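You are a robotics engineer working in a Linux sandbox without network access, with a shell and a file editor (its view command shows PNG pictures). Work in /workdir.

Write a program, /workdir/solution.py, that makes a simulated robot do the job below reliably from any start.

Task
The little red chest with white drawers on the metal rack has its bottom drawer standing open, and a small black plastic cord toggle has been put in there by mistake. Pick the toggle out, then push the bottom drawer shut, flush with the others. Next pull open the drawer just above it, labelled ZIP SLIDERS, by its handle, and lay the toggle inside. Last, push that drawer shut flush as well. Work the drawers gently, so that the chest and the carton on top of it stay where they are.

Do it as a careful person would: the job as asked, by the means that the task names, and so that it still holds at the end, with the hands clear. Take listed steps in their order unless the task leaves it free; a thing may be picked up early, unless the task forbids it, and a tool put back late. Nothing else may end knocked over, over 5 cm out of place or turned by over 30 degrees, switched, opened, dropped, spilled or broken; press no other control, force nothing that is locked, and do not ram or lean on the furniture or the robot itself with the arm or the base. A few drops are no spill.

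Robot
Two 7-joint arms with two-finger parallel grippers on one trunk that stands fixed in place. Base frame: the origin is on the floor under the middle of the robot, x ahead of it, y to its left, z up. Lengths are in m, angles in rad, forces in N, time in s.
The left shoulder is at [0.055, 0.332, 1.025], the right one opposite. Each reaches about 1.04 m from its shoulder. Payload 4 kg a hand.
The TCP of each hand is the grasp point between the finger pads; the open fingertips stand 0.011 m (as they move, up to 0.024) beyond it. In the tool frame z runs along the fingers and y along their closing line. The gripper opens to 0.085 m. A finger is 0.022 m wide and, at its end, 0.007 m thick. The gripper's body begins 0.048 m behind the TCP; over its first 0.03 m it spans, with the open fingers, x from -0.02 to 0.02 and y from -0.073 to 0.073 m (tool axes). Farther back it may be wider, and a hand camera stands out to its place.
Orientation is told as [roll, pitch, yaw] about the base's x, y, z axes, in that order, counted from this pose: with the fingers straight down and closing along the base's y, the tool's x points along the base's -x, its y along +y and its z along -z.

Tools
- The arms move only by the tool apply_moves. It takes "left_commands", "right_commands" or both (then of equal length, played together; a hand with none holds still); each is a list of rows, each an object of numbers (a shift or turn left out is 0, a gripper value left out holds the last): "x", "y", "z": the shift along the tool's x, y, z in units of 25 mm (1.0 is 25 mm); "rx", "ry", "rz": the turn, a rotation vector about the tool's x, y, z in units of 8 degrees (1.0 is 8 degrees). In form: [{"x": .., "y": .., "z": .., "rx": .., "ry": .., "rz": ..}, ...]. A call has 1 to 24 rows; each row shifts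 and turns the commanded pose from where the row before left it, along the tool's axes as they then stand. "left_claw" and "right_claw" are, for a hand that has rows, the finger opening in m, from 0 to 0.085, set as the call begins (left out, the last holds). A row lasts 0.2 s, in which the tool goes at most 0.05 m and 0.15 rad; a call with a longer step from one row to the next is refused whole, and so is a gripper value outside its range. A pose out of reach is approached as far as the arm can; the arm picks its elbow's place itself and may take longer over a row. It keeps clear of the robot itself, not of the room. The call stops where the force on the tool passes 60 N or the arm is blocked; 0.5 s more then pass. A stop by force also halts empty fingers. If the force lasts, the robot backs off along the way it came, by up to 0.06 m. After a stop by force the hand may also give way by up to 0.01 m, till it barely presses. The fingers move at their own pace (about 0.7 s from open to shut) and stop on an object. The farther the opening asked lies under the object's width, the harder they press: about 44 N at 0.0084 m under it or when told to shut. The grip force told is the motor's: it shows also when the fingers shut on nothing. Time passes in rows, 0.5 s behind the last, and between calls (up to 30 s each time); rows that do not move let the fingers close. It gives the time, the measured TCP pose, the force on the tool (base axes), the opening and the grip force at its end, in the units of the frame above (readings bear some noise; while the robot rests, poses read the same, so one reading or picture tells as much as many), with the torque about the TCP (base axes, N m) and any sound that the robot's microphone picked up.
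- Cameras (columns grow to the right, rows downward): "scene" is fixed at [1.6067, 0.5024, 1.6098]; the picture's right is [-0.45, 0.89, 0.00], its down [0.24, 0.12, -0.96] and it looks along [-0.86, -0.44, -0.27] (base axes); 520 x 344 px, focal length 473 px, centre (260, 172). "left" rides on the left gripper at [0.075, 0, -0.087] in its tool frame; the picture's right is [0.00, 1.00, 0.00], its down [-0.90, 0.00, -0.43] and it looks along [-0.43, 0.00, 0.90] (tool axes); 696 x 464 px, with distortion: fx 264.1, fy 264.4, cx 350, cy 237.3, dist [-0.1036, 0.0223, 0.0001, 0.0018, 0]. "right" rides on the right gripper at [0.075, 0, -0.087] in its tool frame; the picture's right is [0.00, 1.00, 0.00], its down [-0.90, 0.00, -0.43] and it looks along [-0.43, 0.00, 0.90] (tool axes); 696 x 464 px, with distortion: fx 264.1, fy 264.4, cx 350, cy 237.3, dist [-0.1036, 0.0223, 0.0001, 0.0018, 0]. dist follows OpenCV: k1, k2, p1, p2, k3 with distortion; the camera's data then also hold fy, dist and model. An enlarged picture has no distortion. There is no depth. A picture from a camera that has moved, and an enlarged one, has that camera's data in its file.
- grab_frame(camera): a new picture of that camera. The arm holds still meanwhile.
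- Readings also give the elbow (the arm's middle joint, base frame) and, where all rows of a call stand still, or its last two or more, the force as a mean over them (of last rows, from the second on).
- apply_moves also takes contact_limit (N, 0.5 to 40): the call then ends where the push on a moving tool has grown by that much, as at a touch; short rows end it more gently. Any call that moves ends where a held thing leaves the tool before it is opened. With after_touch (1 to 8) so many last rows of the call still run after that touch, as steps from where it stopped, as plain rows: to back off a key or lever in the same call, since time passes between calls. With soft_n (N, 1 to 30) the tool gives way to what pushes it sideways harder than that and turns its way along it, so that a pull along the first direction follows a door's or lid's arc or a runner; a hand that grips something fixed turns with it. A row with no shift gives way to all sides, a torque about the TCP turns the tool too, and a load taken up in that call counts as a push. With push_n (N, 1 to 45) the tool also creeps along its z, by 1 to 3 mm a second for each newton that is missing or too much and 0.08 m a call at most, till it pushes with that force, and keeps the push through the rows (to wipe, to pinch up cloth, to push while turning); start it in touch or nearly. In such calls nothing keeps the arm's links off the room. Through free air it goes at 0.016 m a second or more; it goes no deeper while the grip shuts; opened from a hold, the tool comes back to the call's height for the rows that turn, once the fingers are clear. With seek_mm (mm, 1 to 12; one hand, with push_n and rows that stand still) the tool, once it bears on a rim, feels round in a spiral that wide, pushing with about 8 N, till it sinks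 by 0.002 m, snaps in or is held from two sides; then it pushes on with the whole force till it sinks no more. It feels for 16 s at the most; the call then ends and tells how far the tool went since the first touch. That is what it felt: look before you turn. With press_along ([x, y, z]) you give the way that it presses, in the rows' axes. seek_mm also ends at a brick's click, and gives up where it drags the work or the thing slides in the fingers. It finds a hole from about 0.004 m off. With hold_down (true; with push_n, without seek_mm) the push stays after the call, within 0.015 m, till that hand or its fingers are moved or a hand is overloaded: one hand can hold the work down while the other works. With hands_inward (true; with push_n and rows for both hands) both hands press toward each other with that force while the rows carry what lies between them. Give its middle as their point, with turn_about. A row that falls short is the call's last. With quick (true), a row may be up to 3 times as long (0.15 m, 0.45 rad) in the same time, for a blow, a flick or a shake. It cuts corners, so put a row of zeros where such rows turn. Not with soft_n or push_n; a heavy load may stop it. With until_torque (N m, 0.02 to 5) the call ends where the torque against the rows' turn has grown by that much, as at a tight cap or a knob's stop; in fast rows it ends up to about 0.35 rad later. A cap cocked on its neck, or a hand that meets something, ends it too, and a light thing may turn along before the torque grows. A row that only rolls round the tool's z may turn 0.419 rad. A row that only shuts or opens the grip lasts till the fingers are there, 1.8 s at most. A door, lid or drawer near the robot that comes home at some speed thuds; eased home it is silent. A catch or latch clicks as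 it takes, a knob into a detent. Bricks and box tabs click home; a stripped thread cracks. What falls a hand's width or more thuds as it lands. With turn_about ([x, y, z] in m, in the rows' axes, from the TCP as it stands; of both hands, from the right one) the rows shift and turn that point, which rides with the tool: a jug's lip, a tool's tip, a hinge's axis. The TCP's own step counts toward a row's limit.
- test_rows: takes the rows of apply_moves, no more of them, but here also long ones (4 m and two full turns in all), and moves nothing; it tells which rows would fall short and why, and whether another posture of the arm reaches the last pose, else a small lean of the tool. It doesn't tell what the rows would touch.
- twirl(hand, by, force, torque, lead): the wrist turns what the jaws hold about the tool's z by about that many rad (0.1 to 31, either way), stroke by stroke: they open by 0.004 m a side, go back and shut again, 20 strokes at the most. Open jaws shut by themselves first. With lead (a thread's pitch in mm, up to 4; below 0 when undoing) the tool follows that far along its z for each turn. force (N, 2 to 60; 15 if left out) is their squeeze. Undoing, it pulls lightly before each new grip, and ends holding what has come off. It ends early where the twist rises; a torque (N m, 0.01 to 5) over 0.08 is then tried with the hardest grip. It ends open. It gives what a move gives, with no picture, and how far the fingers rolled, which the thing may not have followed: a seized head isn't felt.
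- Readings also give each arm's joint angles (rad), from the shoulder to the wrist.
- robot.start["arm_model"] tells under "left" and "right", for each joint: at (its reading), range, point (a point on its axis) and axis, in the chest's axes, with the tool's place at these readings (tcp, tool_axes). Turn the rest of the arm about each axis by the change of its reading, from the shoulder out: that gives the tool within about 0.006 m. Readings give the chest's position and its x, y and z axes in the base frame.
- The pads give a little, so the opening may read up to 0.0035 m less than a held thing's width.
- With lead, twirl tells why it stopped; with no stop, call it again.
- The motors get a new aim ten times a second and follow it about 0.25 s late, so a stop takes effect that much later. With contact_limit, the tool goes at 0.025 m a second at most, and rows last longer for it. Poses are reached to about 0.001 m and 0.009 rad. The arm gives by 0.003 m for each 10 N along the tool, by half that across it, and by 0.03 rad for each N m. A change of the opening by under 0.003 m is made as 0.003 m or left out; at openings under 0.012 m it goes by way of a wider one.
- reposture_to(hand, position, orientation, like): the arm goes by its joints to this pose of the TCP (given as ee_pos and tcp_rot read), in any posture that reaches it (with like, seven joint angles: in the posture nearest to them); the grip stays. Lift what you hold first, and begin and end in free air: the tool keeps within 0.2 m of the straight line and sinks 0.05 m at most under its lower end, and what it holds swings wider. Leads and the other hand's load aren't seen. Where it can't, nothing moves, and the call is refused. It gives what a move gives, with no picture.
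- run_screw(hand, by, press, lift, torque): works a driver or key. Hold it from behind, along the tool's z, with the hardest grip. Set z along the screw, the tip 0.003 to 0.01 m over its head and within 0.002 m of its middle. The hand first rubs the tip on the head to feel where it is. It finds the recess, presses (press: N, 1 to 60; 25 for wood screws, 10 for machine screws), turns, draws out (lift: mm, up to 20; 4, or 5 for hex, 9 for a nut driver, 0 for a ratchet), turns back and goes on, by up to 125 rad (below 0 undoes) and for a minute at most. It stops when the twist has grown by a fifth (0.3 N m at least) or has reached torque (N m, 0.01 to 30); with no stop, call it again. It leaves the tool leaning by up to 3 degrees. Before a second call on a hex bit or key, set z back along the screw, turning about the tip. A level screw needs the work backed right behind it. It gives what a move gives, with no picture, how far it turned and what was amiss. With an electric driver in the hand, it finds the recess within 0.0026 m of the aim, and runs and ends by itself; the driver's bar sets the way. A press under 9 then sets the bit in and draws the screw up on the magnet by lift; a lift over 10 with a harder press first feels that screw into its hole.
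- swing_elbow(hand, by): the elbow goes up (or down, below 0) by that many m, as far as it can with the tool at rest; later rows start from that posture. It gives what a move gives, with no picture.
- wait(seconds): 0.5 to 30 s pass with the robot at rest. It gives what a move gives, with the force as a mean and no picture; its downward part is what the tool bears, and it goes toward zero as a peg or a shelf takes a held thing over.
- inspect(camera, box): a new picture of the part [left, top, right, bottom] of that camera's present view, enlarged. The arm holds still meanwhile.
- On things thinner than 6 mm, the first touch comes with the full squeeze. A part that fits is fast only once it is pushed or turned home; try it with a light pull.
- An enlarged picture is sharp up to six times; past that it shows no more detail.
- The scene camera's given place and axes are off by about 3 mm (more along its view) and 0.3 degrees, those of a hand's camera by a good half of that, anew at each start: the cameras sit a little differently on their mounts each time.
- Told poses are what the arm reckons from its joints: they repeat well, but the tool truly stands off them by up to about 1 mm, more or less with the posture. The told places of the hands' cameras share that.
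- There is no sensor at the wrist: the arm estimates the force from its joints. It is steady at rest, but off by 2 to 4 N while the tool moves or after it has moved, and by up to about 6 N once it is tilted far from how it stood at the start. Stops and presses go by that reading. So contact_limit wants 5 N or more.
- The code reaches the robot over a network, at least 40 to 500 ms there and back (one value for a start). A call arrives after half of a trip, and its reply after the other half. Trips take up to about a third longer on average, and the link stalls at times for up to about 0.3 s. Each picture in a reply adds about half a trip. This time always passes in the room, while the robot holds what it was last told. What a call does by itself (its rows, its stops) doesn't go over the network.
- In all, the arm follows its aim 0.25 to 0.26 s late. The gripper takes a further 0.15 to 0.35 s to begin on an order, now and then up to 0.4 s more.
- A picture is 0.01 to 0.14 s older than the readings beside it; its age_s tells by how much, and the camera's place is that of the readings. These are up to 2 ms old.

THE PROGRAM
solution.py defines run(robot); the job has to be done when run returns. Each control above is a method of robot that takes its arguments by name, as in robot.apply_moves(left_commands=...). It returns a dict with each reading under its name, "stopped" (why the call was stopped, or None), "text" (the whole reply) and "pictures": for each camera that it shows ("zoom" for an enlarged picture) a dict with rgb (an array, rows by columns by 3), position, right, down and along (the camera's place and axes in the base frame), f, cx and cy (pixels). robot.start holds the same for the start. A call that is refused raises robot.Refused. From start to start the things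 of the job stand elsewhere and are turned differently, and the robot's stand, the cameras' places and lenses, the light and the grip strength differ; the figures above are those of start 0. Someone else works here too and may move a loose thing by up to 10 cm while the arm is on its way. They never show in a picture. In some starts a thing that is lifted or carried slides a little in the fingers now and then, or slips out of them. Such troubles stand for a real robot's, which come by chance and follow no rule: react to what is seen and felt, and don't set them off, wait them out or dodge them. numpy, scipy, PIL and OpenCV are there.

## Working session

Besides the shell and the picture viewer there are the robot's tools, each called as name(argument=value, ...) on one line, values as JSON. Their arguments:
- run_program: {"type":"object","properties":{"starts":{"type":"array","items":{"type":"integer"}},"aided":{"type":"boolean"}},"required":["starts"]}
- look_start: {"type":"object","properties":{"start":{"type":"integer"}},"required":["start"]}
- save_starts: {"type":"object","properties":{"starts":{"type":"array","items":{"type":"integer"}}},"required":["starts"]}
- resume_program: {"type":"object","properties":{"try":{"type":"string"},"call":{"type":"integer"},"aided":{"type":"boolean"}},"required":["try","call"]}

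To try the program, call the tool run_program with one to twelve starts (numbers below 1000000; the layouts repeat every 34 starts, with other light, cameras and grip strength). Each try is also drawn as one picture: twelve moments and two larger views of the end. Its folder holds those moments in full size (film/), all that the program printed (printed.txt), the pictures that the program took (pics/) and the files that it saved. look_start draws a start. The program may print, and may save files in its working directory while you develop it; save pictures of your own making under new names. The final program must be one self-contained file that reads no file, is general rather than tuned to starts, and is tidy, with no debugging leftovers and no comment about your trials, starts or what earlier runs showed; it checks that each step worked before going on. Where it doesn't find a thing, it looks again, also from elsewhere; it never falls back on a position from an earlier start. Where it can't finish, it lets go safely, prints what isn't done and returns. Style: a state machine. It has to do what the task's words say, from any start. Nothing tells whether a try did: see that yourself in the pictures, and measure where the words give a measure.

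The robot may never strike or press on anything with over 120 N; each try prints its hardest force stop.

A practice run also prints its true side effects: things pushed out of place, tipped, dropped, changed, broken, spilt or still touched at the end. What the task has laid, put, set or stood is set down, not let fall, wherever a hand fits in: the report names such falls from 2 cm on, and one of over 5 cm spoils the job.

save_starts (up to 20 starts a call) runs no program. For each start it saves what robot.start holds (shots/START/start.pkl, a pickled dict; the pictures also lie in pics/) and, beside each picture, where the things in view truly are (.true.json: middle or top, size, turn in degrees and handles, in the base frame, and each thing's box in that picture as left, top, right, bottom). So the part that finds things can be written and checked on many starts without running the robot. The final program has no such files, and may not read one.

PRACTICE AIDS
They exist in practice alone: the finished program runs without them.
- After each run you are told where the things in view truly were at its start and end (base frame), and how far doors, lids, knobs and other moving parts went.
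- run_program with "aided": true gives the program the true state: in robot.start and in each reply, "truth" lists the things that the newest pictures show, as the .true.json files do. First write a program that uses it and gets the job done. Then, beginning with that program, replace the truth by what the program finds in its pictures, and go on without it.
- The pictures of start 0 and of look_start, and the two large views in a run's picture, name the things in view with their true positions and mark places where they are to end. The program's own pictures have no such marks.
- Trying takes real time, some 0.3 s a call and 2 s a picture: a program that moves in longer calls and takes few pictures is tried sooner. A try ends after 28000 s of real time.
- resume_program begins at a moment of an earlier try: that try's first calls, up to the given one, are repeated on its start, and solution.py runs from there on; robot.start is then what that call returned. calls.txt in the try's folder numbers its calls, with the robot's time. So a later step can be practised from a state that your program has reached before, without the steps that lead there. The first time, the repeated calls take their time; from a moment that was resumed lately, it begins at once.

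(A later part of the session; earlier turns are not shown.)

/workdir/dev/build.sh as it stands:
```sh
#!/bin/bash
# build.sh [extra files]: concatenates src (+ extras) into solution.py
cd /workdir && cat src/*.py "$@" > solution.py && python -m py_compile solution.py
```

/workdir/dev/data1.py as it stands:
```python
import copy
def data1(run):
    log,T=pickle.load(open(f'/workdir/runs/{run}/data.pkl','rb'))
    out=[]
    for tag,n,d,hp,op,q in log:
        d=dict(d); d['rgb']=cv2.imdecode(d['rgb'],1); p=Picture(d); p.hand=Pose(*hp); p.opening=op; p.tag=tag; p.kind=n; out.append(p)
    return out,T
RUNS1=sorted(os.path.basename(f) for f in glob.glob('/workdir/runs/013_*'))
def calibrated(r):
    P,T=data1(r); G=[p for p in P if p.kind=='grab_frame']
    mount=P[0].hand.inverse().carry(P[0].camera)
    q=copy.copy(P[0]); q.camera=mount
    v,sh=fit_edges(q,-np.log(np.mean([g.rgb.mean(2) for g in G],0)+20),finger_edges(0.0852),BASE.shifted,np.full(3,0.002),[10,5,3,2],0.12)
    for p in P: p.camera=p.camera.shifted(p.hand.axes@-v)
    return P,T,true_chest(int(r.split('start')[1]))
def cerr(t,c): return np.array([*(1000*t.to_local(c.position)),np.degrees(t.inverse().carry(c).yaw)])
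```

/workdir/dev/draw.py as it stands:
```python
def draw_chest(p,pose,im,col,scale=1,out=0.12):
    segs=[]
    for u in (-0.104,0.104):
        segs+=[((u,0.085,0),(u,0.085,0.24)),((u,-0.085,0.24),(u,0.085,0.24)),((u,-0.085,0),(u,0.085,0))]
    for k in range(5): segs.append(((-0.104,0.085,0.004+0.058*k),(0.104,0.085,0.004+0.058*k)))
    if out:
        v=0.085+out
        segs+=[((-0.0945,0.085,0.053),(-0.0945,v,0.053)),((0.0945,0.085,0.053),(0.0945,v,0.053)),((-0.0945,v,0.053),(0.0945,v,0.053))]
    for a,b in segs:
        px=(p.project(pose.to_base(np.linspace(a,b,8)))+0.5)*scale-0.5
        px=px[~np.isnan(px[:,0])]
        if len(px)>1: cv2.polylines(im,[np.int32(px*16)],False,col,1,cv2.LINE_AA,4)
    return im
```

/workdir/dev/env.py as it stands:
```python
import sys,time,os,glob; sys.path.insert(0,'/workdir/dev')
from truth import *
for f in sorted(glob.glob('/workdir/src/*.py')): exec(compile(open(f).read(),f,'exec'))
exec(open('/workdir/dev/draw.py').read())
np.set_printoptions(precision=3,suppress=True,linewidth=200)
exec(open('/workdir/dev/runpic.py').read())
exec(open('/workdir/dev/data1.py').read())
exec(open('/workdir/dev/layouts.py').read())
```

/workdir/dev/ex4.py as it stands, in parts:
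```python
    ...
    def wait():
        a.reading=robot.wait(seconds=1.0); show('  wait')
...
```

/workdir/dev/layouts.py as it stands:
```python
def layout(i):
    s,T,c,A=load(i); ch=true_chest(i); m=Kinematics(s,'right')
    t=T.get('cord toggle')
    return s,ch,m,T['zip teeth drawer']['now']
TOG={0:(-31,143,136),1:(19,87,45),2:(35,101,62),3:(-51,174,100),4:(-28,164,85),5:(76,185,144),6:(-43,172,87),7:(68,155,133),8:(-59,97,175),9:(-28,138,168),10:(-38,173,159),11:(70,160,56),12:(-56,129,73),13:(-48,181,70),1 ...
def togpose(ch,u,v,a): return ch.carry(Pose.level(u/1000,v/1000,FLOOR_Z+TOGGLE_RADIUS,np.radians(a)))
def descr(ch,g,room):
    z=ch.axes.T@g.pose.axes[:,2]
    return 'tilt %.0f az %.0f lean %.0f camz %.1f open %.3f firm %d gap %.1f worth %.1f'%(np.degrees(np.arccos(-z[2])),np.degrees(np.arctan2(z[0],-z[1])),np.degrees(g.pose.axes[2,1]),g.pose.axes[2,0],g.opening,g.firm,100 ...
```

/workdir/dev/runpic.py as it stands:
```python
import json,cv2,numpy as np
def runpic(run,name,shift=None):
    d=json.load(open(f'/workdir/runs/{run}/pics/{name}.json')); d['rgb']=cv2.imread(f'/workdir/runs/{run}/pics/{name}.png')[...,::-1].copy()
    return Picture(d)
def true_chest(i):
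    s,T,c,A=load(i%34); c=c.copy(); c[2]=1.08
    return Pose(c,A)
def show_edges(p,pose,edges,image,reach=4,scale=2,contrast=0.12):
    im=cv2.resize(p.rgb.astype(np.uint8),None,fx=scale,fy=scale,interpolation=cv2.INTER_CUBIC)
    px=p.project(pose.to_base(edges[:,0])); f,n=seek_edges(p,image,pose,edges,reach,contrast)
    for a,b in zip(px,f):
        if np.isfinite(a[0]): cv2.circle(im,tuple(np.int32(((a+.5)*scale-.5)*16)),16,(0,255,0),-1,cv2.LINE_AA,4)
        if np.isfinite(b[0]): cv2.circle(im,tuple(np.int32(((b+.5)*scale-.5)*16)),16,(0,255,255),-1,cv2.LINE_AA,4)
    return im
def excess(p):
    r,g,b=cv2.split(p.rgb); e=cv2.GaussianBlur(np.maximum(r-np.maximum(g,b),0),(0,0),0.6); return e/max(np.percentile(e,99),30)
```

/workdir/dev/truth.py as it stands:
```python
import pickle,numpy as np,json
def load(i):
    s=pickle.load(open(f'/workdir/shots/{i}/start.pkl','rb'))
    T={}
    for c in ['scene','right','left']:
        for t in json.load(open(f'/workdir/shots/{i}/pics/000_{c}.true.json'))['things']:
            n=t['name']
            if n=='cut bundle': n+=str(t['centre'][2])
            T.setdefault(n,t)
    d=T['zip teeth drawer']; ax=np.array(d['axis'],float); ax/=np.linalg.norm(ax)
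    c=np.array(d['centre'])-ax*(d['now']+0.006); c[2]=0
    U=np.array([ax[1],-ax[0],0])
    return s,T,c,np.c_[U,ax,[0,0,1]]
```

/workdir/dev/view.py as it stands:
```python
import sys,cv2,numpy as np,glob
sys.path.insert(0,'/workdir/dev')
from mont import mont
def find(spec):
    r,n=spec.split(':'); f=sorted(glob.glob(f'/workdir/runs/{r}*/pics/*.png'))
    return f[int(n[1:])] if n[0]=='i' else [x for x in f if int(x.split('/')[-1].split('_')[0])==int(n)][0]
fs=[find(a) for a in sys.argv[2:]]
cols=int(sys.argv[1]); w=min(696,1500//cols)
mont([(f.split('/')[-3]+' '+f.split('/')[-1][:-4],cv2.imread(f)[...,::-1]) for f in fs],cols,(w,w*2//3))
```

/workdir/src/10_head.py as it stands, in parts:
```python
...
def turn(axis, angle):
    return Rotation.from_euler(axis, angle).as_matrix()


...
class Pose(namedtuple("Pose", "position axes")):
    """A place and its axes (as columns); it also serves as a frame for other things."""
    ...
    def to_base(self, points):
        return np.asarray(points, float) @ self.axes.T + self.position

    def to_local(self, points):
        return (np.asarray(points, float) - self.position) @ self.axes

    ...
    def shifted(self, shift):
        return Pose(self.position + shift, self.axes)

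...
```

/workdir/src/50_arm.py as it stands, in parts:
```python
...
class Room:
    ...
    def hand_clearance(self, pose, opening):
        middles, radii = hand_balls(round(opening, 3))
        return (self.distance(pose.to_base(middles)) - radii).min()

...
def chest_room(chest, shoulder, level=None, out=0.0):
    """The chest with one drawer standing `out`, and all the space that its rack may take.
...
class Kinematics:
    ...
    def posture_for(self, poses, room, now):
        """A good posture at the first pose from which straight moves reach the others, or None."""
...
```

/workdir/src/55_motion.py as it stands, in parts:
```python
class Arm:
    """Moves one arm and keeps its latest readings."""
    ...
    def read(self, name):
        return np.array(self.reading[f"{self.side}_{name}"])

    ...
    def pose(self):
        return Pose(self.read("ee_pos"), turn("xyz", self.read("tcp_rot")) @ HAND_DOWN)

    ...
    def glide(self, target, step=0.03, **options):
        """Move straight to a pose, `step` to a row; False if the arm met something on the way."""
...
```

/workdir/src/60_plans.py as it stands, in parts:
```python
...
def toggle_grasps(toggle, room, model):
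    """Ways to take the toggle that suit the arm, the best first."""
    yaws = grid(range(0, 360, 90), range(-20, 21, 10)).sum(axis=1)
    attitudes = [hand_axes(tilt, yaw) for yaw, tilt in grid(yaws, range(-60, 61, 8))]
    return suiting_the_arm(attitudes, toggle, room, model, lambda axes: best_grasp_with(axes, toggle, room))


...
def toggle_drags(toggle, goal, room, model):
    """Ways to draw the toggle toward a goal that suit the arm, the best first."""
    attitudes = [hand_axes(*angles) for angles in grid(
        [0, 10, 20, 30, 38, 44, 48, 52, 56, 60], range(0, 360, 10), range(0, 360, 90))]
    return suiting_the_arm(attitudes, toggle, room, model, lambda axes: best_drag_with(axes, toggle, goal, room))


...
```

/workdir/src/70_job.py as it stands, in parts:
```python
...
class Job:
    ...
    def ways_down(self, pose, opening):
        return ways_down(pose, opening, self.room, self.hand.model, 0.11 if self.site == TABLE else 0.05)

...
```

```bash
cd /workdir; ls runs/024_start40/pics/*.png | sed -n 1,22p | xargs -n1 basename | tr '\n' ' '; python dev/view.py 2 024_start40:i5 024_start40:i7 024_start40:i11 024_start40:i12; cat src/20_pic.py src/25_edges.py src/30_chest.py src/35_measure.py src/40_toggle.py src/45_table.py
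```

```text
000_left.png 000_right.png 000_scene.png 017_right.png 018_zoom.png 021_right.png 022_zoom.png 026_right.png 027_zoom.png 055_right.png 056_zoom.png 091_right.png 093_zoom.png 094_zoom.png 095_zoom.png 096_zoom.png 098_right.png 099_zoom.png 100_zoom.png 103_right.png 104_zoom.png 105_zoom.png 
# ---------------------------------------------------------------- pictures

class Picture:
    """An image together with its camera."""

    def __init__(self, data):
        self.rgb = np.asarray(data["rgb"], np.float32)
        self.camera = Pose(np.array(data["position"]),
                           np.column_stack([data["right"], data["down"], data["along"]]))
        self.focal = np.array([data["f"], data.get("fy", data["f"])])
        self.centre = np.array([data["cx"], data["cy"]]) - 0.5
        self.distortion = data.get("dist", np.zeros(5))

    def project(self, points):
        """Pixels of base-frame points; NaN for those out of the lens's field."""
        local = self.camera.to_local(points)
        depth = np.where(local[..., 2] > 0.02, local[..., 2], np.nan)
        x, y = local[..., 0] / depth, local[..., 1] / depth
        k1, k2, p1, p2, k3 = self.distortion
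        r2 = x * x + y * y
        gain = np.where(r2 < 4.0, 1 + r2 * (k1 + r2 * (k2 + r2 * k3)), np.nan)
        bent = np.stack([x * gain + 2 * p1 * x * y + p2 * (r2 + 2 * x * x),
                         y * gain + 2 * p2 * x * y + p1 * (r2 + 2 * y * y)], -1)
        return bent * self.focal + self.centre

    def read(self, image, points):
        return sample(image, self.project(points))

    def box_around(self, point, radius):
        """The pixel box about a point, for an enlarged picture; None if out of view."""
        pixel = self.project(point)
        size = np.array(self.rgb.shape[1::-1])
        half = self.focal[0] * radius / np.linalg.norm(point - self.camera.position)
        half = np.minimum(half * size / size[1], size / 2 - 1)
        if not np.all((pixel > 0) & (pixel < size)):
            return None
        pixel = np.clip(pixel, half, size - half)
        return [int(v) for v in (*(pixel - half), *(pixel + half))]

    def darkness(self):
        """On a log scale, so that contrasts are alike in light and in shadow."""
        return -np.log(cv2.GaussianBlur(self.rgb.max(axis=2), (0, 0), 0.6) + 12)

    def redness(self):
        """Near 1 on red, 0 on white, grey and black."""
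        red, green, blue = cv2.split(self.rgb)
        return np.clip((red - np.maximum(green, blue)) / (red + 15), 0, 1)


def sample(image, pixels):
    """Values of a one-channel image between its pixels; NaN outside."""
    height, width = image.shape
    x, y = pixels[..., 0], pixels[..., 1]
    inside = (x >= 0) & (x < width - 1) & (y >= 0) & (y < height - 1)
    x, y = np.where(inside, x, 0), np.where(inside, y, 0)
    i, j = y.astype(int), x.astype(int)
    a, b = y - i, x - j
    value = ((1 - a) * ((1 - b) * image[i, j] + b * image[i, j + 1])
             + a * ((1 - b) * image[i + 1, j] + b * image[i + 1, j + 1]))
    return np.where(inside, value, np.nan)


def edge_samples(start, end, outward, count):
    """Rows of (point, direction along the edge, direction off the surface) for one edge."""
    points = np.linspace(start, end, count)
    along = unit(np.subtract(end, start))
    return np.stack(np.broadcast_arrays(points, along, np.asarray(outward, float)), 1)


def seek_edges(picture, image, frame, edges, reach, contrast):
    """Where the image falls most steeply across the edges, within `reach` pixels of them.

    Gives the pixels that were found (NaN for none) and the edges' normals in the picture.
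    """
    points, along, outward = edges[:, 0], edges[:, 1], edges[:, 2]
    pixels, ahead, beyond = (picture.project(frame.to_base(points + 0.001 * step))
                             for step in (0, along, outward))
    tangent = (ahead - pixels) / np.linalg.norm(ahead - pixels, axis=1, keepdims=True)
    normal = tangent[:, ::-1] * [1, -1]
    normal *= np.sign(((beyond - pixels) * normal).sum(axis=1, keepdims=True))
    offsets = np.arange(-reach - 1, reach + 1.01, 0.25)
    line = pixels[:, None] + offsets[:, None] * normal[:, None]
    profile = np.mean([sample(image, line + k * tangent[:, None]) for k in (-1, 0, 1)], axis=0)
    fall = np.nan_to_num(profile[:, :-8] - profile[:, 8:])
    offsets = offsets[4:-4]
    peak = fall.argmax(axis=1)
    height = fall.max(axis=1)
    weight = np.clip(fall - 0.6 * height[:, None], 0, None) * (abs(offsets - offsets[peak, None]) < 2)
    middle = (weight * offsets).sum(axis=1) / (weight.sum(axis=1) + 1e-9)
    middle[(height < contrast) | (peak == 0) | (peak == len(offsets) - 1)] = np.nan
    return pixels + middle[:, None] * normal, normal


def fit_edges(picture, image, edges, place, spread, reaches, contrast):
    """Fit the frame `place(values)` so that its edges lie on those in the image.

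    `spread` tells how far each value may be from 0.  Gives the values and the share of
    the edges in view that then fit.
    """
    values = np.zeros(len(spread))
    for reach in reaches:
        pixels, normals = seek_edges(picture, image, place(values), edges, reach, contrast)

        def misses(trial):
            return ((picture.project(place(trial).to_base(edges[:, 0])) - pixels) * normals).sum(axis=1)

        values = least_squares(lambda trial: np.append(np.nan_to_num(misses(trial)), trial / spread),
                               values, x_scale=spread, loss="cauchy", f_scale=reach / 4).x
    in_view = np.isfinite(picture.read(image, place(values).to_base(edges[:, 0]))).sum()
    fitting = np.nan_to_num(abs(misses(values)), nan=np.inf) < reaches[-1] / 2.5
    return values, fitting.sum() / max(in_view, len(edges) / 2)

# ---------------------------------------------------------------- finding the chest

def chest_patches():
    """Spots on the chest, as (points, outward normal, weight of red, weight of white)."""
    across = np.linspace(-0.075, 0.075, 4)
    heights = np.linspace(0.03, 0.21, 4)
    depths = np.linspace(-0.06, 0.06, 3)
    post = HALF_WIDTH - RAIL / 2
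    return [
        (grid([-post, post], [FRONT], heights), (0, 1, 0), 1.0, 0.0),
        (grid(across, [FRONT], RAIL / 2 + PITCH * np.arange(1, 5)), (0, 1, 0), 1.0, 0.0),
        (grid([-0.08, -0.055, 0.055, 0.08], [FRONT], 0.031 + PITCH * np.arange(1, 4)),
         (0, 1, 0), -1.0, 1.0),
        (grid([HALF_WIDTH], depths, heights[1:]), (1, 0, 0), 0.3, 0.0),
        (grid([-HALF_WIDTH], depths, heights[1:]), (-1, 0, 0), 0.3, 0.0),
        (grid(across, FRONT + np.array([0.03, 0.06, 0.09]), [RIM_Z - 0.01]), (0, 0, 1), -1.0, 0.7),
        (grid([-0.125, 0.125], [FRONT + 0.04], heights[:1]), (0, 0, 1), -0.5, 0.0),
        (grid(across, [0.0, 0.05], [HEIGHT + 0.05]), (0, 0, 1), -1.0, 0.0),
    ]


def chest_likeness(picture, red, white, places):
    """How much each of the places (rows of x, y, yaw) looks like the chest."""
    cos, sin = np.cos(places[:, 2:]), np.sin(places[:, 2:])

    def turned(u, v, z):
        return np.stack(np.broadcast_arrays(cos * u - sin * v, sin * u + cos * v, z), -1)

    foot = np.column_stack([places[:, :2], np.full(len(places), SHELF_HEIGHT)])[:, None]
    score = np.zeros(len(places))
    for points, normal, red_weight, white_weight in chest_patches():
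        spots = foot + turned(*points.T)
        sight = picture.camera.position - spots.mean(axis=1)
        facing = (turned(*normal)[:, 0] * sight).sum(axis=1) / np.linalg.norm(sight, axis=1)
        values = np.nan_to_num(picture.read(red_weight * red + white_weight * white, spots))
        score += np.clip(8 * facing - 0.5, 0, 1) * values.mean(axis=1)
    return score


def search_chest(picture, places, step):
    """The likeliest pose of the chest among or near the given places, and its score."""
    red = np.clip((picture.redness() - 0.2) / 0.4, 0, 1)
    value = picture.rgb.max(axis=2)
    grey = np.clip(2.0 - 5.0 * (value - picture.rgb.min(axis=2)) / (value + 10), 0, 1)
    white = grey * np.clip(value / np.percentile(value, 90), 0, 1) ** 2
    distance = np.linalg.norm([*places[:, :2].mean(axis=0), SHELF_HEIGHT] - picture.camera.position)
    while True:
        blur = max(0.4, 0.25 * step * picture.focal[0] / distance)
        maps = [cv2.GaussianBlur(image, (0, 0), blur) for image in (red, white)]
        scores = np.concatenate([chest_likeness(picture, *maps, part)
                                 for part in np.array_split(places, len(places) // 5000 + 1)])
        order = np.argsort(-scores)
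        if step < 0.002:
            x, y, yaw = places[order[0]]
            return Pose.level(x, y, SHELF_HEIGHT, yaw), scores[order[0]]
        kept = places[order[:400 if step > 0.008 else 60]]
        step /= 2
        nudges = step * grid([-1, 0, 1], [-1, 0, 1], [-8, 0, 8])
        places = np.unique(np.round(kept[:, None] + nudges, 5).reshape(-1, 3), axis=0)


def places_within_reach(picture, shoulder):
    """Places where something red shows and a chest would face the shoulder."""
    span = np.arange(-1.0, 1.0, 0.02)
    places = grid(shoulder[0] + span, shoulder[1] + span, np.arange(-np.pi, np.pi, 0.16))
    away = shoulder[:2] - places[:, :2]
    ahead = away[:, 1] * np.cos(places[:, 2]) - away[:, 0] * np.sin(places[:, 2])
    distance = np.linalg.norm(away, axis=1)
    places = places[(ahead > FRONT) & (distance > 0.22) & (distance < 1.0)]
    middles = np.column_stack([places[:, :2], np.full(len(places), SHELF_HEIGHT + HEIGHT / 2)])
    return places[picture.read(cv2.dilate(picture.redness(), np.ones((41, 41))), middles) > 0.4]


def chest_edges(levels):
    """The edges of the red frame round the given drawers."""
    inner, recess = HALF_WIDTH - RAIL, FRONT - 0.001
    edges = []
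    for base, side in grid(PITCH * np.array(levels), [-1, 1]):
        edges += [
            edge_samples((side * inner, recess, base + 0.016), (side * inner, recess, base + 0.048),
                         (-side, 0, 0), 8),
            edge_samples((side * 0.035, FRONT, base + PITCH), (side * 0.088, FRONT, base + PITCH), -UP, 7),
            edge_samples((side * 0.035, recess, base + RAIL), (side * 0.085, recess, base + RAIL), UP, 7)]
    return np.vstack(edges)


def fit_chest(picture, guess, levels, doubt, yaw_doubt):
    """The chest's pose from the edges of its frame, and the share of them that fit.

    `levels` are the drawers round which the frame shows; the doubts tell how far off the guess may be.
    """
    red, green, blue = cv2.split(picture.rgb)
    excess = cv2.GaussianBlur(np.maximum(red - np.maximum(green, blue), 0), (0, 0), 0.6)
    scale = picture.focal[0] / np.linalg.norm(picture.camera.position - guess.position)

    def place(values):
        return guess.carry(Pose.level(*values))

    reaches = np.maximum(scale * doubt * np.array([1, 0.6, 0.3, 0.15]), 2.5).round()
    values, share = fit_edges(picture, excess / max(np.percentile(excess, 99), 30), chest_edges(levels),
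                              place, np.array([2 * doubt, 2 * doubt, doubt, yaw_doubt]), reaches, 0.12)
    return place(values), share


def fit_rim(picture, chest, level, out):
    """The chest's pose, refined by the rim of its open drawer as it shows from above."""
    top, face = level * PITCH + RIM_Z - 0.0008, FRONT + out
    edges = []
    for side, way in grid([-1, 1], [-1, 1]):
        u, v = side * (INNER_HALF_WIDTH + WALL / 2) + way * WALL / 2, face - WALL / 2 + way * WALL / 2
        edges += [edge_samples((u, FRONT + 0.015, top), (u, face - 0.008, top), (way, 0, 0), 20),
                  edge_samples((side * 0.003, v, top), (side * 0.083, v, top), (0, way, 0), 14)]

    def place(values):
        return chest.carry(Pose.level(*values))

    values, share = fit_edges(picture, -picture.darkness(), np.vstack(edges), place,
                              np.array([0.003, 0.003, 0.002, 0.02]), [6, 4, 2.5, 2], 0.04)
    return place(values) if share > 0.65 else chest


def lettering(picture, image, chest, level, out, rows):
    """A square-on view of a drawer's label, were the drawer that far out; rows are heights."""
    points = grid([FRONT + out], level * PITCH + LABEL_Z + rows, np.linspace(-0.03, 0.03, 120))
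    return picture.read(image, chest.to_base(points[:, [2, 0, 1]])).reshape(len(rows), -1)


def drawer_out(picture, chest, level, expected, doubt):
    """How far a drawer stands out, by where its label's lettering shows; or None."""
    darkness = picture.darkness()
    rows = np.arange(-0.009, 0.0091, 0.00025)

    def likeness(out):
        label = lettering(picture, darkness, chest, level, out, rows)
        margin = np.maximum(label[rows > 0.0065].mean(axis=0), label[rows < -0.0065].mean(axis=0))
        ink = (label[abs(rows) < 0.004].mean(axis=0) - margin).reshape(4, -1)
        return np.nan_to_num(np.minimum(ink.mean(axis=1), 2 * ink.std(axis=1)).min())

    out = max(np.arange(max(expected - doubt, -0.003), expected + doubt, 0.0007), key=likeness)
    if likeness(out) < 0.08:
        return None
    for _ in range(2):
        rise = np.gradient(lettering(picture, picture.rgb.max(axis=2), chest, level, out, rows).mean(axis=1))
        lines = []
        for side in (-1, 1):
            slope = side * rise * (abs(rows - side * 0.005) < 0.003)
            weight = np.maximum(slope - 0.5 * slope.max(), 0) * (abs(rows - rows[slope.argmax()]) < 0.001)
            lines.append((weight * rows).sum() / (weight.sum() + 1e-9))
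        sight = chest.to_local(picture.camera.position) - (0, FRONT + out, level * PITCH + LABEL_Z)
        out -= np.mean(lines) * sight[1] / sight[2]
    return out if np.isfinite(out) else None


# ---------------------------------------------------------------- finding the toggle

def toggle_edges(toggle, picture):
    """The outline that a lying toggle shows to a camera, in the toggle's frame."""
    angles = np.radians(np.arange(0, 360, 15))
    skin = np.vstack([np.column_stack([np.full(len(angles), x), r * np.cos(angles), r * np.sin(angles)])
                      for x, r in TOGGLE_PROFILE])
    local = picture.camera.to_local(toggle.to_base(skin))
    hull = cv2.convexHull(np.float32(1000 * local[:, :2] / local[:, 2:]), returnPoints=False)[:, 0]
    corners = skin[np.append(hull, hull[0])]
    lengths = np.append(0, np.linalg.norm(np.diff(corners, axis=0), axis=1).cumsum())
    steps = np.linspace(0, lengths[-1], 60, endpoint=False)
    points = np.column_stack([np.interp(steps, lengths, column) for column in corners.T])
    return np.stack([points, unit(np.roll(points, -1, 0) - np.roll(points, 1, 0)), unit(points)], 1)


def dark_spots(picture, ground, us, vs):
    """Places of small dark things on a level ground, within the given ranges, the nearest to its origin first."""
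    us, vs = (np.arange(low, high, 0.001) for low, high in (us, vs))
    darkness = picture.darkness()
    size = int(0.035 * picture.focal[0] / np.linalg.norm(
        ground.to_base([us.mean(), vs.mean(), 0]) - picture.camera.position)) | 1
    spots = darkness - cv2.morphologyEx(darkness, cv2.MORPH_OPEN, np.ones((size, size)))
    places = ground.to_base(grid(us, vs, [TOGGLE_RADIUS])).reshape(len(us), len(vs), 3)
    score = cv2.GaussianBlur(np.nan_to_num(picture.read(spots, places)), (0, 0), 3.5)
    peaks = (score == cv2.dilate(score, np.ones((21, 21)))) & (score > 0.4)
    return sorted(places[peaks], key=lambda place: np.linalg.norm(place - ground.position))


def fit_toggle(picture, place):
    """The toggle's frame (x along its axis) near a place, or None if it isn't there."""
    darkness = picture.darkness()
    shifts = grid(*[np.arange(-0.006, 0.0061, 0.001)] * 2, [0])
    best, guess = -np.inf, None
    for yaw in np.radians(np.arange(0, 360, 10)):
        frame = Pose.level(*place, yaw)
        rim = toggle_edges(frame, picture)[:, 0]
        inner, outer = (picture.read(darkness, frame.to_base(share * rim) + shifts[:, None])
                        for share in (0.85, 1.15))
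        score = np.nan_to_num(inner - outer).clip(max=1.0).mean(axis=1)
        if score.max() > best:
            best, guess = score.max(), frame.shifted(shifts[score.argmax()])

    def placed(values):
        return guess.carry(Pose.level(values[0], values[1], 0.0, values[2]))

    scale = picture.focal[0] / np.linalg.norm(place - picture.camera.position)
    reaches = np.maximum(scale * np.array([0.002, 0.0012, 0.0012]), 2).round()
    values, share = fit_edges(picture, darkness, toggle_edges(guess, picture), placed,
                              np.array([0.004, 0.004, 0.3]), reaches, 0.08)
    return placed(values) if best > 0.3 and share > 0.6 else None


# ---------------------------------------------------------------- finding the table

def shows_wood(picture, places):
    """Which of the places show as pale, bare wood."""
    red, green, blue = cv2.split(cv2.GaussianBlur(picture.rgb, (0, 0), 1.5) + 1)
    level = picture.read(green, places)
    bright = 0.65 * np.nanpercentile(level, 90)
    yellow = (green - blue) / red
    usual = np.median(picture.read(yellow, places)[level > bright])
    even = np.hypot(*np.gradient(np.log(green))) < 0.03
    wood = even & (green > bright) & (green > 0.65 * red) & ((yellow > 0.5 * usual) | (green > 240))
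    return picture.read(wood, places) > 0.5


def free_table_spot(pictures, shoulder):
    """A place on the table, well inside its edges and near the shoulder; or None."""
    cell = 0.005
    span = np.arange(-1.2, 1.2, cell)
    places = grid(shoulder[0] + span, shoulder[1] + span, [TABLE_HEIGHT]).reshape(len(span), -1, 3)
    reach = np.linalg.norm(places[..., :2] - shoulder[:2], axis=2)
    wood = np.any([shows_wood(picture, places) for picture in pictures], axis=0) & (reach < 1.15)
    inside = cell * distance_transform_edt(wood)
    _, patches = cv2.connectedComponents(np.uint8(inside > 0.08))
    cost = reach + 4 * np.maximum(0.135 - inside, 0)
    cost[patches != patches.flat[inside.argmax()]] = np.inf
    if inside.max() < 0.135 or cost.min() > 0.87:
        return None
    return places.reshape(-1, 3)[cost.argmin()]
```

View /tmp/a.png

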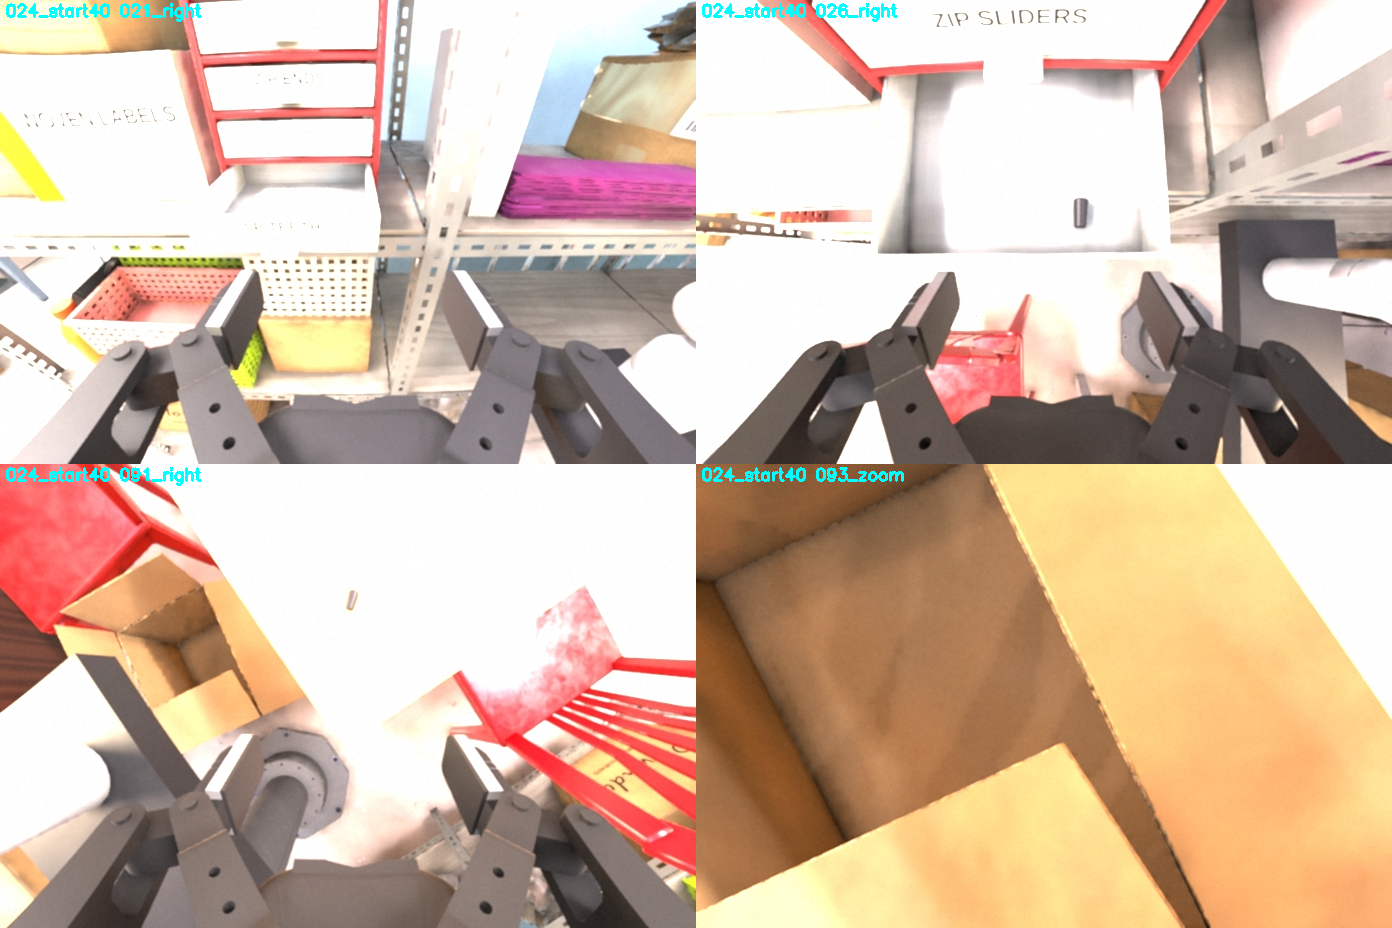

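```bash
cd /workdir; sed -n 105,115p runs/024_start43/calls.txt; grep -v '^left_\|^t:\|^right_' runs/024_start47/log.txt | sed -n '/^open_drawer/,$p' | cut -c1-170 | head -30; echo ====; grep -v '^left_\|^t:\|^right_' runs/024_start44/log.txt | grep -A1 -m3 REFUSED | cut -c1-420; grep -c REFUSED runs/024_start44/log.txt;  grep -v '^left_\|^t:\|^right_' runs/024_start28/log.txt | grep -A1 -m1 REFUSED | cut -c1-420; echo; grep -A1 'repost#32' runs/024_start46/log.txt; grep -B3 'repost#32' runs/024_start46/log.txt; echo; tail -8 runs/024_start8/log.txt | cut -c1-200
```

```text
105 239.2 s apply_moves
106 240.3 s apply_moves
107 241.6 s apply_moves
108 246.2 s apply_moves
109 247.4 s apply_moves
110 249.5 s apply_moves
111 251.0 s apply_moves
112 253.9 s apply_moves
113 264.4 s reposture_to
114 267.1 s reposture_to
115 269.9 s reposture_to
open_drawer #77 t=138
  shut to 5.9
    short#86 [0.3, -2.6, 0.0] 0.007 [-2.01 -1.02 -1.96  1.42 -2.5  -1.48 -0.24]
  drive 118.0 F [-1.3 -5.9  5.8]
  chest share 1.00 err [0.0, 1.4, 0.7] yaw -0.03
  out 114.7 expected 117.9 true 0.1162 
find_toggle #94 t=173
    repost#96 6.3s off 0.04
      from [-1.72 -0.67 -2.08  1.29 -2.51 -1.69  1.44] like [-1.73 -0.68 -2.13  1.32 -2.17 -1.15  1.34] got [-1.72 -0.7  -2.09  1.31 -2.2  -1.13  1.36]
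    repost#98 2.4s off 0.08
      from [-1.73 -0.7  -2.14  1.34 -1.86 -0.59  1.24] like [-1.75 -0.69 -2.24  1.37 -1.48 -0.07  1.12] got [-1.72 -0.72 -2.15  1.37 -1.55 -0.03  1.14]
  toggle #102 table [-0.0, 0.6] 101 err [0.5, -0.3, 0.1] 0 tilt 0
reach_for_toggle #102 t=191
  plan tilt 60 az 11 xz 0.9 yz 0.0 open 0.026 gap 31.5 firm True eye [0.9, 0.2, -2.8]
take_toggle #106 t=204
    stop#108 ommanded pose now lies on the row's line, as far along as the tool got [-1.5, -0.8, 0.4]
  touch -1.9 table z 0.7571
find_toggle #112 t=217
  toggle #116 table [-32.3, 74.3] 99 err [0.7, -0.3, 0.1] 1 tilt 0
reach_for_toggle #116 t=221
  plan tilt 4 az -81 xz -0.1 yz 0.0 open 0.036 gap 32.4 firm True eye [0.9, 0.2, -2.8]
take_toggle #121 t=236
    stop#123 ommanded pose now lies on the row's line, as far along as the tool got [0.2, -0.8, 0.8]
  touch -2.5 table z 0.7571
  shut to 21.9
lay_toggle #127 t=248
    repost#128 5.7s off 0.04
      from [-1.91 -1.04 -2.33  0.74 -0.61  1.51  2.05] like [-2.15 -0.73 -2.13  0.85 -0.33  1.64  2.09] got [-2.14 -0.74 -2.09  0.86 -0.35  1.65  2.1 ]
    short#130 [-1.1, -0.7, 2.2] 0.006 [-2.34 -0.45 -1.86  1.16 -0.09  1.6   2.13]
find_toggle #134 t=266
====
    REFUSED#40 reposture_to it found no way there; nothing moved
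{'hand': 'right', 'position': [0.8743876988799522, 0.08919966800342483, 1.2612593411569868], 'like': [0.7565959683725053, 0.8203885438175951, 0.6303025215716604, 0.9056342394338333, 1.5376061788420332, -0.13920917022609225, 1.093626627584916], 'orientation': [0.6339008055881525, -1.4471640751668067, -0.23545465447269873]} [0.569 0.752 0.555 0.85  1.143 0.377 1.258]
    REFUSED#41 reposture_to it found no way there; nothing moved
{'hand': 'right', 'position': [0.8747142948292672, 0.09011338036810113, 1.2634036366092996], 'like': [0.757631317519586, 0.8221942719087976, 0.6321512607858303, 0.9013171197169166, 1.52213642275435, -0.13593791844637937, 1.1076466471257913], 'orientation': [0.655190804655225, -1.4525846290452158, -0.2572584184660761]} [0.569 0.752 0.555 0.85  1.143 0.377 1.258]
    REFUSED#42 reposture_to it found no way there; nothing moved
{'hand': 'right', 'position': [0.8721793994451623, 0.07325507919110053, 1.25456326652247], 'like': [0.7713619920875974, 0.801892841759007, 0.6459372808561471, 0.9572030094962333, 1.5113058589759576, -0.12059824998205643, 1.1421281454338332], 'orientation': [0.41072912686181223, -1.4461687532284855, -0.04567734995185729]} [0.569 0.752 0.555 0.85  1.143 0.377 1.258]
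9
    REFUSED#89 reposture_to it found no way there; nothing moved
{'hand': 'right', 'position': [0.8681643621168713, 0.040998509934027205, 1.2804897118306604], 'like': [0.807494821779571, 0.7653233058645501, 0.7571472688821334, 1.0125727500001542, 1.3687832070763393, -0.14962029328211557, 1.398743083517489], 'orientation': [-0.9067430643539177, -1.4277028297345662, 1.240658278208442]} [0.607 0.644 0.641 1.012 0.993 0.393 1.672]

    repost#32 8.8s off 2.67
      from [-2.36 -0.49 -2.37  0.96  0.56  0.6   1.3 ] like [-2.22 -0.65 -2.3   1.03  1.04  0.02  1.21] got [ 0.45  0.57 -0.25  1.04  1.9   0.47  0.96]
      from [-2.75 -0.44 -2.33  0.96 -0.11  1.85  1.62] like [-2.65 -0.38 -2.43  0.93  0.02  1.51  1.5 ] got [-2.6  -0.4  -2.3   0.92 -0.06  1.52  1.53]
    repost#30 2.0s off 0.11
      from [-2.6  -0.4  -2.3   0.92 -0.06  1.52  1.53] like [-2.56 -0.32 -2.54  0.9   0.14  1.16  1.37] got [-2.5  -0.33 -2.43  0.9   0.07  1.16  1.4 ]
    repost#32 8.8s off 2.67

    repost#36 1.9s off 0.09
      from [-2.49 -0.83 -2.14  0.55  0.2   1.72  1.42] like [-2.37 -0.89 -2.05  0.57  0.35  1.56  1.02] got [-2.35 -0.9  -1.96  0.57  0.28  1.56  1.04]
  chest share 0.97 err [-1.0, 0.0, 0.6] yaw -0.33
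  out 118.3 expected 118.4 true 0.12 
find_toggle #43 t=76
  rim err [-0.9, 1.3, -0.8] yaw -0.32
  toggle #47 drawer [16.4, -66.4] 175 err [-1.5, -1.0, -0.8] -1 tilt 0
reach_for_toggle #47 t=81
```

View /workdir/runs/024_start43/film.png

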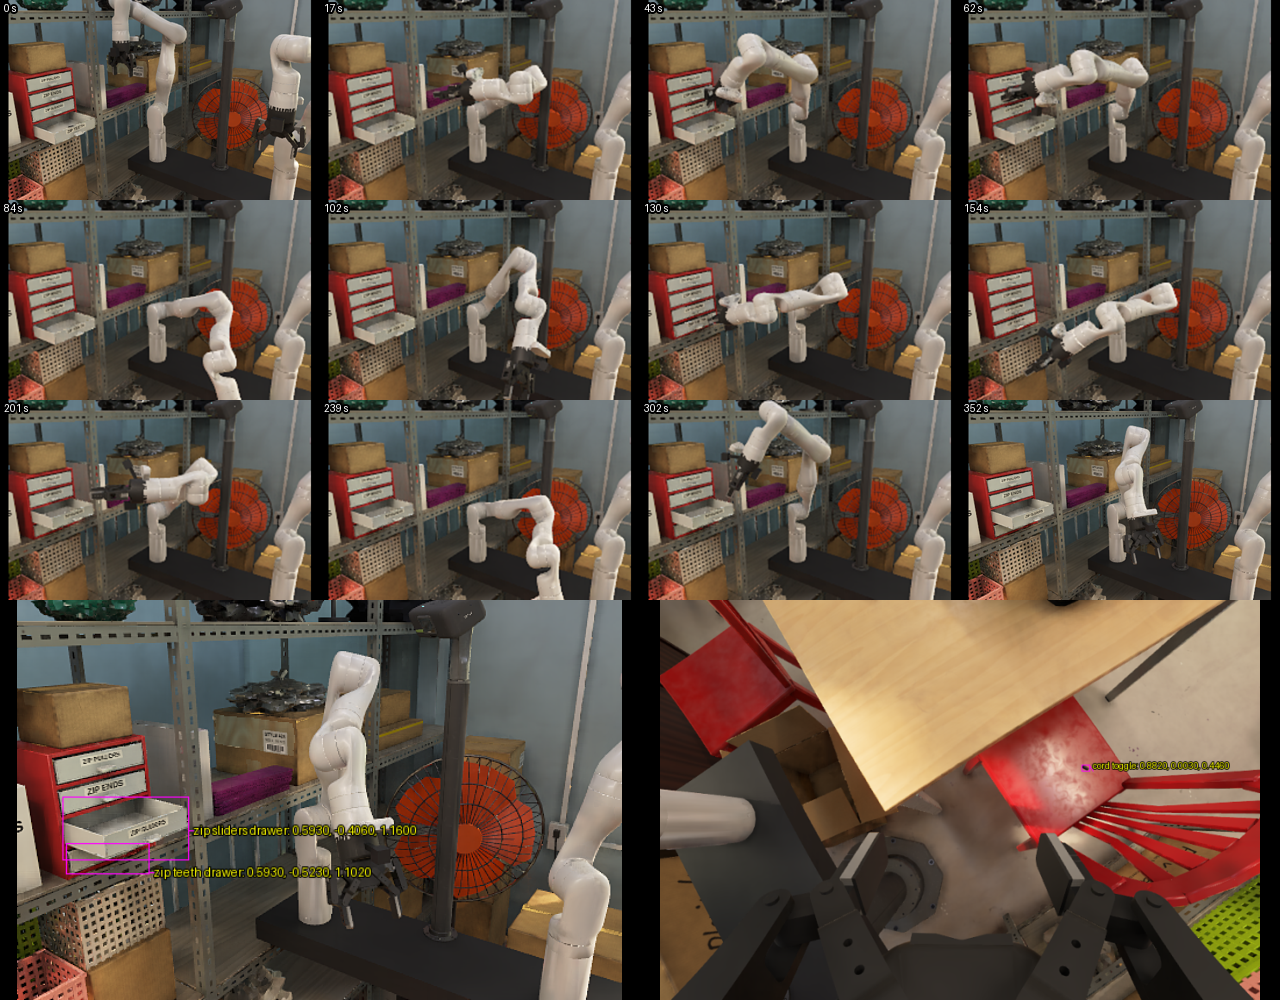

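```bash
cd /workdir; cat > dev/ex7.py <<'E'


def run(robot):
    np.set_printoptions(precision=1,suppress=True,linewidth=200)
    a=Arm.__new__(Arm); a.robot=robot; a.side='right'; a.reading=robot.start
    def show(tag):
        r=robot.grab_frame(camera='right')
        t=[t for t in r.get('truth') or [] if t['name']=='cord toggle']
        print(tag,'t %.1f'%a.reading['t'],'z %.3f'%a.pose.position[2],'w %.1f'%(1000*a.opening),t and (1000*a.pose.to_local(t[0]['centre']),t[0]['yaw'],t[0]['tilt']),a.reading.get('stopped'))
    show('start')
    a.reading=robot.wait(seconds=8); show('waited')
    for k in range(8):
        a.glide(Pose(a.pose.position+(0.01,-0.01,0.02),turn('z',0.1)@a.pose.axes)); show('step%d'%k)
E
dev/build.sh dev/ex7.py
```

```text
(no output)
```

resume_program(try="024_start43", call=112, aided=true)

```text
start 43: the program ran to its end; ended at 280 s after 19 calls; force stops 0; side effects: trim is still touched; picture: runs/025_start43/film.png
truly, at the start (base frame, m): cord toggle middle [0.565, -0.392, 1.099], turned 78.0 degrees; zip teeth drawer middle [0.593, -0.404, 1.102], slid to 0.12 (shut 0.0, open 0.128); zip sliders drawer middle [0.593, -0.524, 1.16], slid to 0.0 (shut 0.0, open 0.128); pattern block middle [0.31, -0.595, 1.19], turned -180.0 degrees; cut bundle middle [0.13, -0.505, 1.125], turned -95.0 degrees; cut bundle middle [0.13, -0.505, 1.095], turned -90.0 degrees; zip pullers drawer middle [0.593, -0.524, 1.276], slid to 0.0 (shut 0.0, open 0.128); zip ends drawer middle [0.593, -0.524, 1.218], slid to 0.0 (shut 0.0, open 0.128); sealed carton middle [0.583, -0.53, 1.37], turned -180.0 degrees; little chest middle [0.593, -0.53, 1.2], turned -180.0 degrees; bag of cords middle [0.51, -0.558, 1.61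], turned -180.0 degrees
truly, at the end (base frame, m): cord toggle middle [0.532, 0.19, 1.039], turned -69.0 degrees; zip teeth drawer middle [0.593, -0.523, 1.102], slid to 0.0007 (shut 0.0, open 0.128); zip sliders drawer middle [0.593, -0.406, 1.16], slid to 0.1172 (shut 0.0, open 0.128)
truly, parts that move: zip teeth drawer slides from 0 (shut) to 128 (open) mm: 120 at the start, 0.7 to 120 on the way, 0.7 at the end; zip sliders drawer slides from 0 (shut) to 128 (open) mm: 0 at the start, 0 to 117.2 on the way, 117.2 at the end; zip pullers drawer slides from 0 (shut) to 128 (open) mm: 0 at the start, 0 to 0 on the way, 0 at the end; zip ends drawer slides from 0 (shut) to 128 (open) mm: 0 at the start, 0 to 0 on the way, 0 at the end
start t 253.9 z 0.913 w 22.0 (array([ 4. , -0.2, 20.6]), -111.0, 1) None
waited t 263.4 z 0.912 w 22.0 (array([ 4.4, -0.1, 20.6]), -111.0, 1) None
step0 t 265.2 z 0.932 w 22.0 (array([ 4.3,  0.4, 20.2]), -105.0, 1) None
step1 t 266.9 z 0.952 w 22.0 (array([ 4.2,  0.2, 20.1]), -100.0, 0) None
step2 t 268.9 z 0.973 w 22.0 (array([ 4. , -0.5, 20.3]), -94.0, 0) None
step3 t 270.7 z 0.992 w 22.0 (array([ 3.4, -0.4, 20.4]), -88.0, 0) None
step4 t 272.5 z 1.012 w 22.0 (array([ 3.7, -0.1, 19.4]), -82.0, 0) None
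step5 t 274.3 z 1.032 w 22.0 (array([ 4.9, -0.3, 20.7]), -76.0, 0) None
step6 t 276.8 z 1.053 w 22.0 (array([ 3.6, -0.2, 21. ]), -71.0, 0) None
step7 t 279.7 z 1.060 w 22.0 (array([ 3.4,  0.2, 21. ]), -69.0, 0) None
```

```bash
cd /workdir; cat > /tmp/t10.py <<'E'
exec(open('/workdir/dev/env.py').read())
cases=[(i,(u,v,a)) for i in (8,28) for v in (78,72) for u,a in ((16,175),(0,90),(-30,40),(50,130),(-70,0))]
for i,(u,v,a) in cases[int(sys.argv[1])::2]:
    s,ch,m,out=layout(i); t0=time.time()
    room=chest_room(ch,m.shoulder,0,out); tg=togpose(ch,u,v,a); line='%2d %s'%(i,(u,v,a))
    def ok(L):
        for k,g in enumerate(L[:25]):
            for path in ways_down(g.pose,g.opening,room,m,0.05)[:3]:
                if m.posture_for(path,room,m.rest) is not None: return k,g
        return len(L),None
    for k in range(5):
        n,g=ok([g for g in toggle_grasps(tg,room,m) if g.firm])
        if g: line+=' | %d pinch %.1f'%(n,1000*room.hand_clearance(g.pose,g.opening)); break
        n,d=ok(toggle_drags(tg,ch.to_base((0,0.145,0.019)),room,m))
        if not d: line+=' | NO DRAG %d'%n; break
        z=ch.axes.T@d.pose.axes[:,2]
        line+=' | %d drag t%.0f az%.0f xz%.1f gap %.1f %s'%(n,np.degrees(np.arccos(-z[2])),np.degrees(np.arctan2(z[0],-z[1])),d.pose.axes[2,0],1000*room.hand_clearance(d.pose,0),(1000*d.stroke@ch.axes).round()[:2])
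        tg=tg.shifted(d.stroke)
    print(line,'%.0fs'%(time.time()-t0),flush=True)
E
export OMP_NUM_THREADS=1; (python /tmp/t10.py 0 > /tmp/o0 2>&1 & python /tmp/t10.py 1 > /tmp/o1 2>&1; wait); sort -n /tmp/o0 /tmp/o1; echo; grep -h "^  toggle #" runs/0{16,20,21,24}_*/log.txt | grep drawer | awk '{print $4,$5}' | tr -d '[],' | awk '{v=$2+144; if (v<100) printf "(%d,%d) ", $1, v}'
```

```text
 8 (-30, 72, 40) | 0 drag t60 az-0 xz0.0 gap 2.9 [3. 7.] | 0 drag t52 az10 xz0.8 gap 3.2 [17. 42.] | 0 pinch 7.9 5s
 8 (-30, 78, 40) | 0 drag t52 az10 xz0.8 gap 2.4 [18. 41.] | 0 pinch 7.9 3s
 8 (-70, 72, 0) | NO DRAG 0 2s
 8 (-70, 78, 0) | 2 drag t60 az0 xz0.0 gap 4.7 [28.  2.] | 0 drag t60 az10 xz0.0 gap 4.8 [ 8. -0.] | 10 drag t52 az0 xz0.0 gap 2.1 [1. 8.] | 0 drag t52 az20 xz0.8 gap 4.6 [22. 39.] | 0 pinch 7.8 12s
 8 (0, 72, 90) | NO DRAG 0 1s
 8 (0, 78, 90) | 1 drag t56 az40 xz0.8 gap 2.3 [0. 8.] | 0 drag t52 az10 xz0.8 gap 3.5 [ 0. 45.] | 0 pinch 15.1 4s
 8 (16, 72, 175) | NO DRAG 0 1s
 8 (16, 78, 175) | NO DRAG 0 1s
 8 (50, 72, 130) | 0 drag t60 az30 xz0.0 gap 4.5 [-5.  7.] | 10 drag t60 az40 xz-0.0 gap 5.0 [1. 8.] | 2 drag t48 az40 xz-0.0 gap 4.9 [-5. 15.] | 0 pinch 4.0 11s
 8 (50, 78, 130) | 6 drag t56 az20 xz0.0 gap 5.7 [-8.  2.] | 4 drag t60 az40 xz-0.0 gap 3.9 [-2.  8.] | 1 drag t48 az30 xz0.0 gap 5.2 [-5.  7.] | 2 drag t52 az20 xz0.8 gap 3.5 [-26.  37.] | 0 pinch 10.5 14s
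28 (-30, 72, 40) | 0 drag t60 az-0 xz0.0 gap 2.9 [3. 7.] | 0 drag t52 az10 xz0.8 gap 3.2 [17. 42.] | 0 pinch 7.8 6s
28 (-30, 78, 40) | 0 drag t52 az10 xz0.8 gap 2.4 [18. 41.] | 0 pinch 7.8 3s
28 (-70, 72, 0) | NO DRAG 0 1s
28 (-70, 78, 0) | 1 drag t60 az-30 xz0.0 gap 4.4 [28.  2.] | 4 drag t60 az10 xz-0.0 gap 4.8 [ 8. -0.] | 13 drag t52 az-10 xz0.0 gap 2.2 [4. 7.] | 0 drag t52 az10 xz0.8 gap 4.3 [21. 40.] | 0 pinch 14.0 17s
28 (0, 72, 90) | NO DRAG 0 2s
28 (0, 78, 90) | 0 drag t52 az-0 xz0.8 gap 2.3 [ 0. 45.] | 0 pinch 11.0 2s
28 (16, 72, 175) | NO DRAG 0 2s
28 (16, 78, 175) | 4 drag t60 az-5 xz0.0 gap 3.6 [6. 5.] | 0 drag t52 az-15 xz0.8 gap 2.8 [-15.  42.] | 0 pinch 12.6 6s
28 (50, 72, 130) | 0 drag t60 az-0 xz0.0 gap 4.7 [-8.  2.] | 4 drag t56 az10 xz0.0 gap 4.3 [-6.  5.] | 0 drag t52 az-10 xz0.8 gap 4.2 [-22.  39.] | 0 pinch 8.1 12s
28 (50, 78, 130) | 0 drag t60 az-0 xz0.0 gap 4.7 [-16.   4.] | 0 drag t52 az-0 xz0.8 gap 3.9 [-21.  40.] | 0 pinch 8.1 8s

(19,85) (-51,76) (-43,78) (-6,89) (-22,86) (0,85) (-72,88) (-38,94) (-59,95) (0,85) (0,85) (35,98) (-59,94) (16,77) grep: runs/016_*/log.txt: No such file or directory
```

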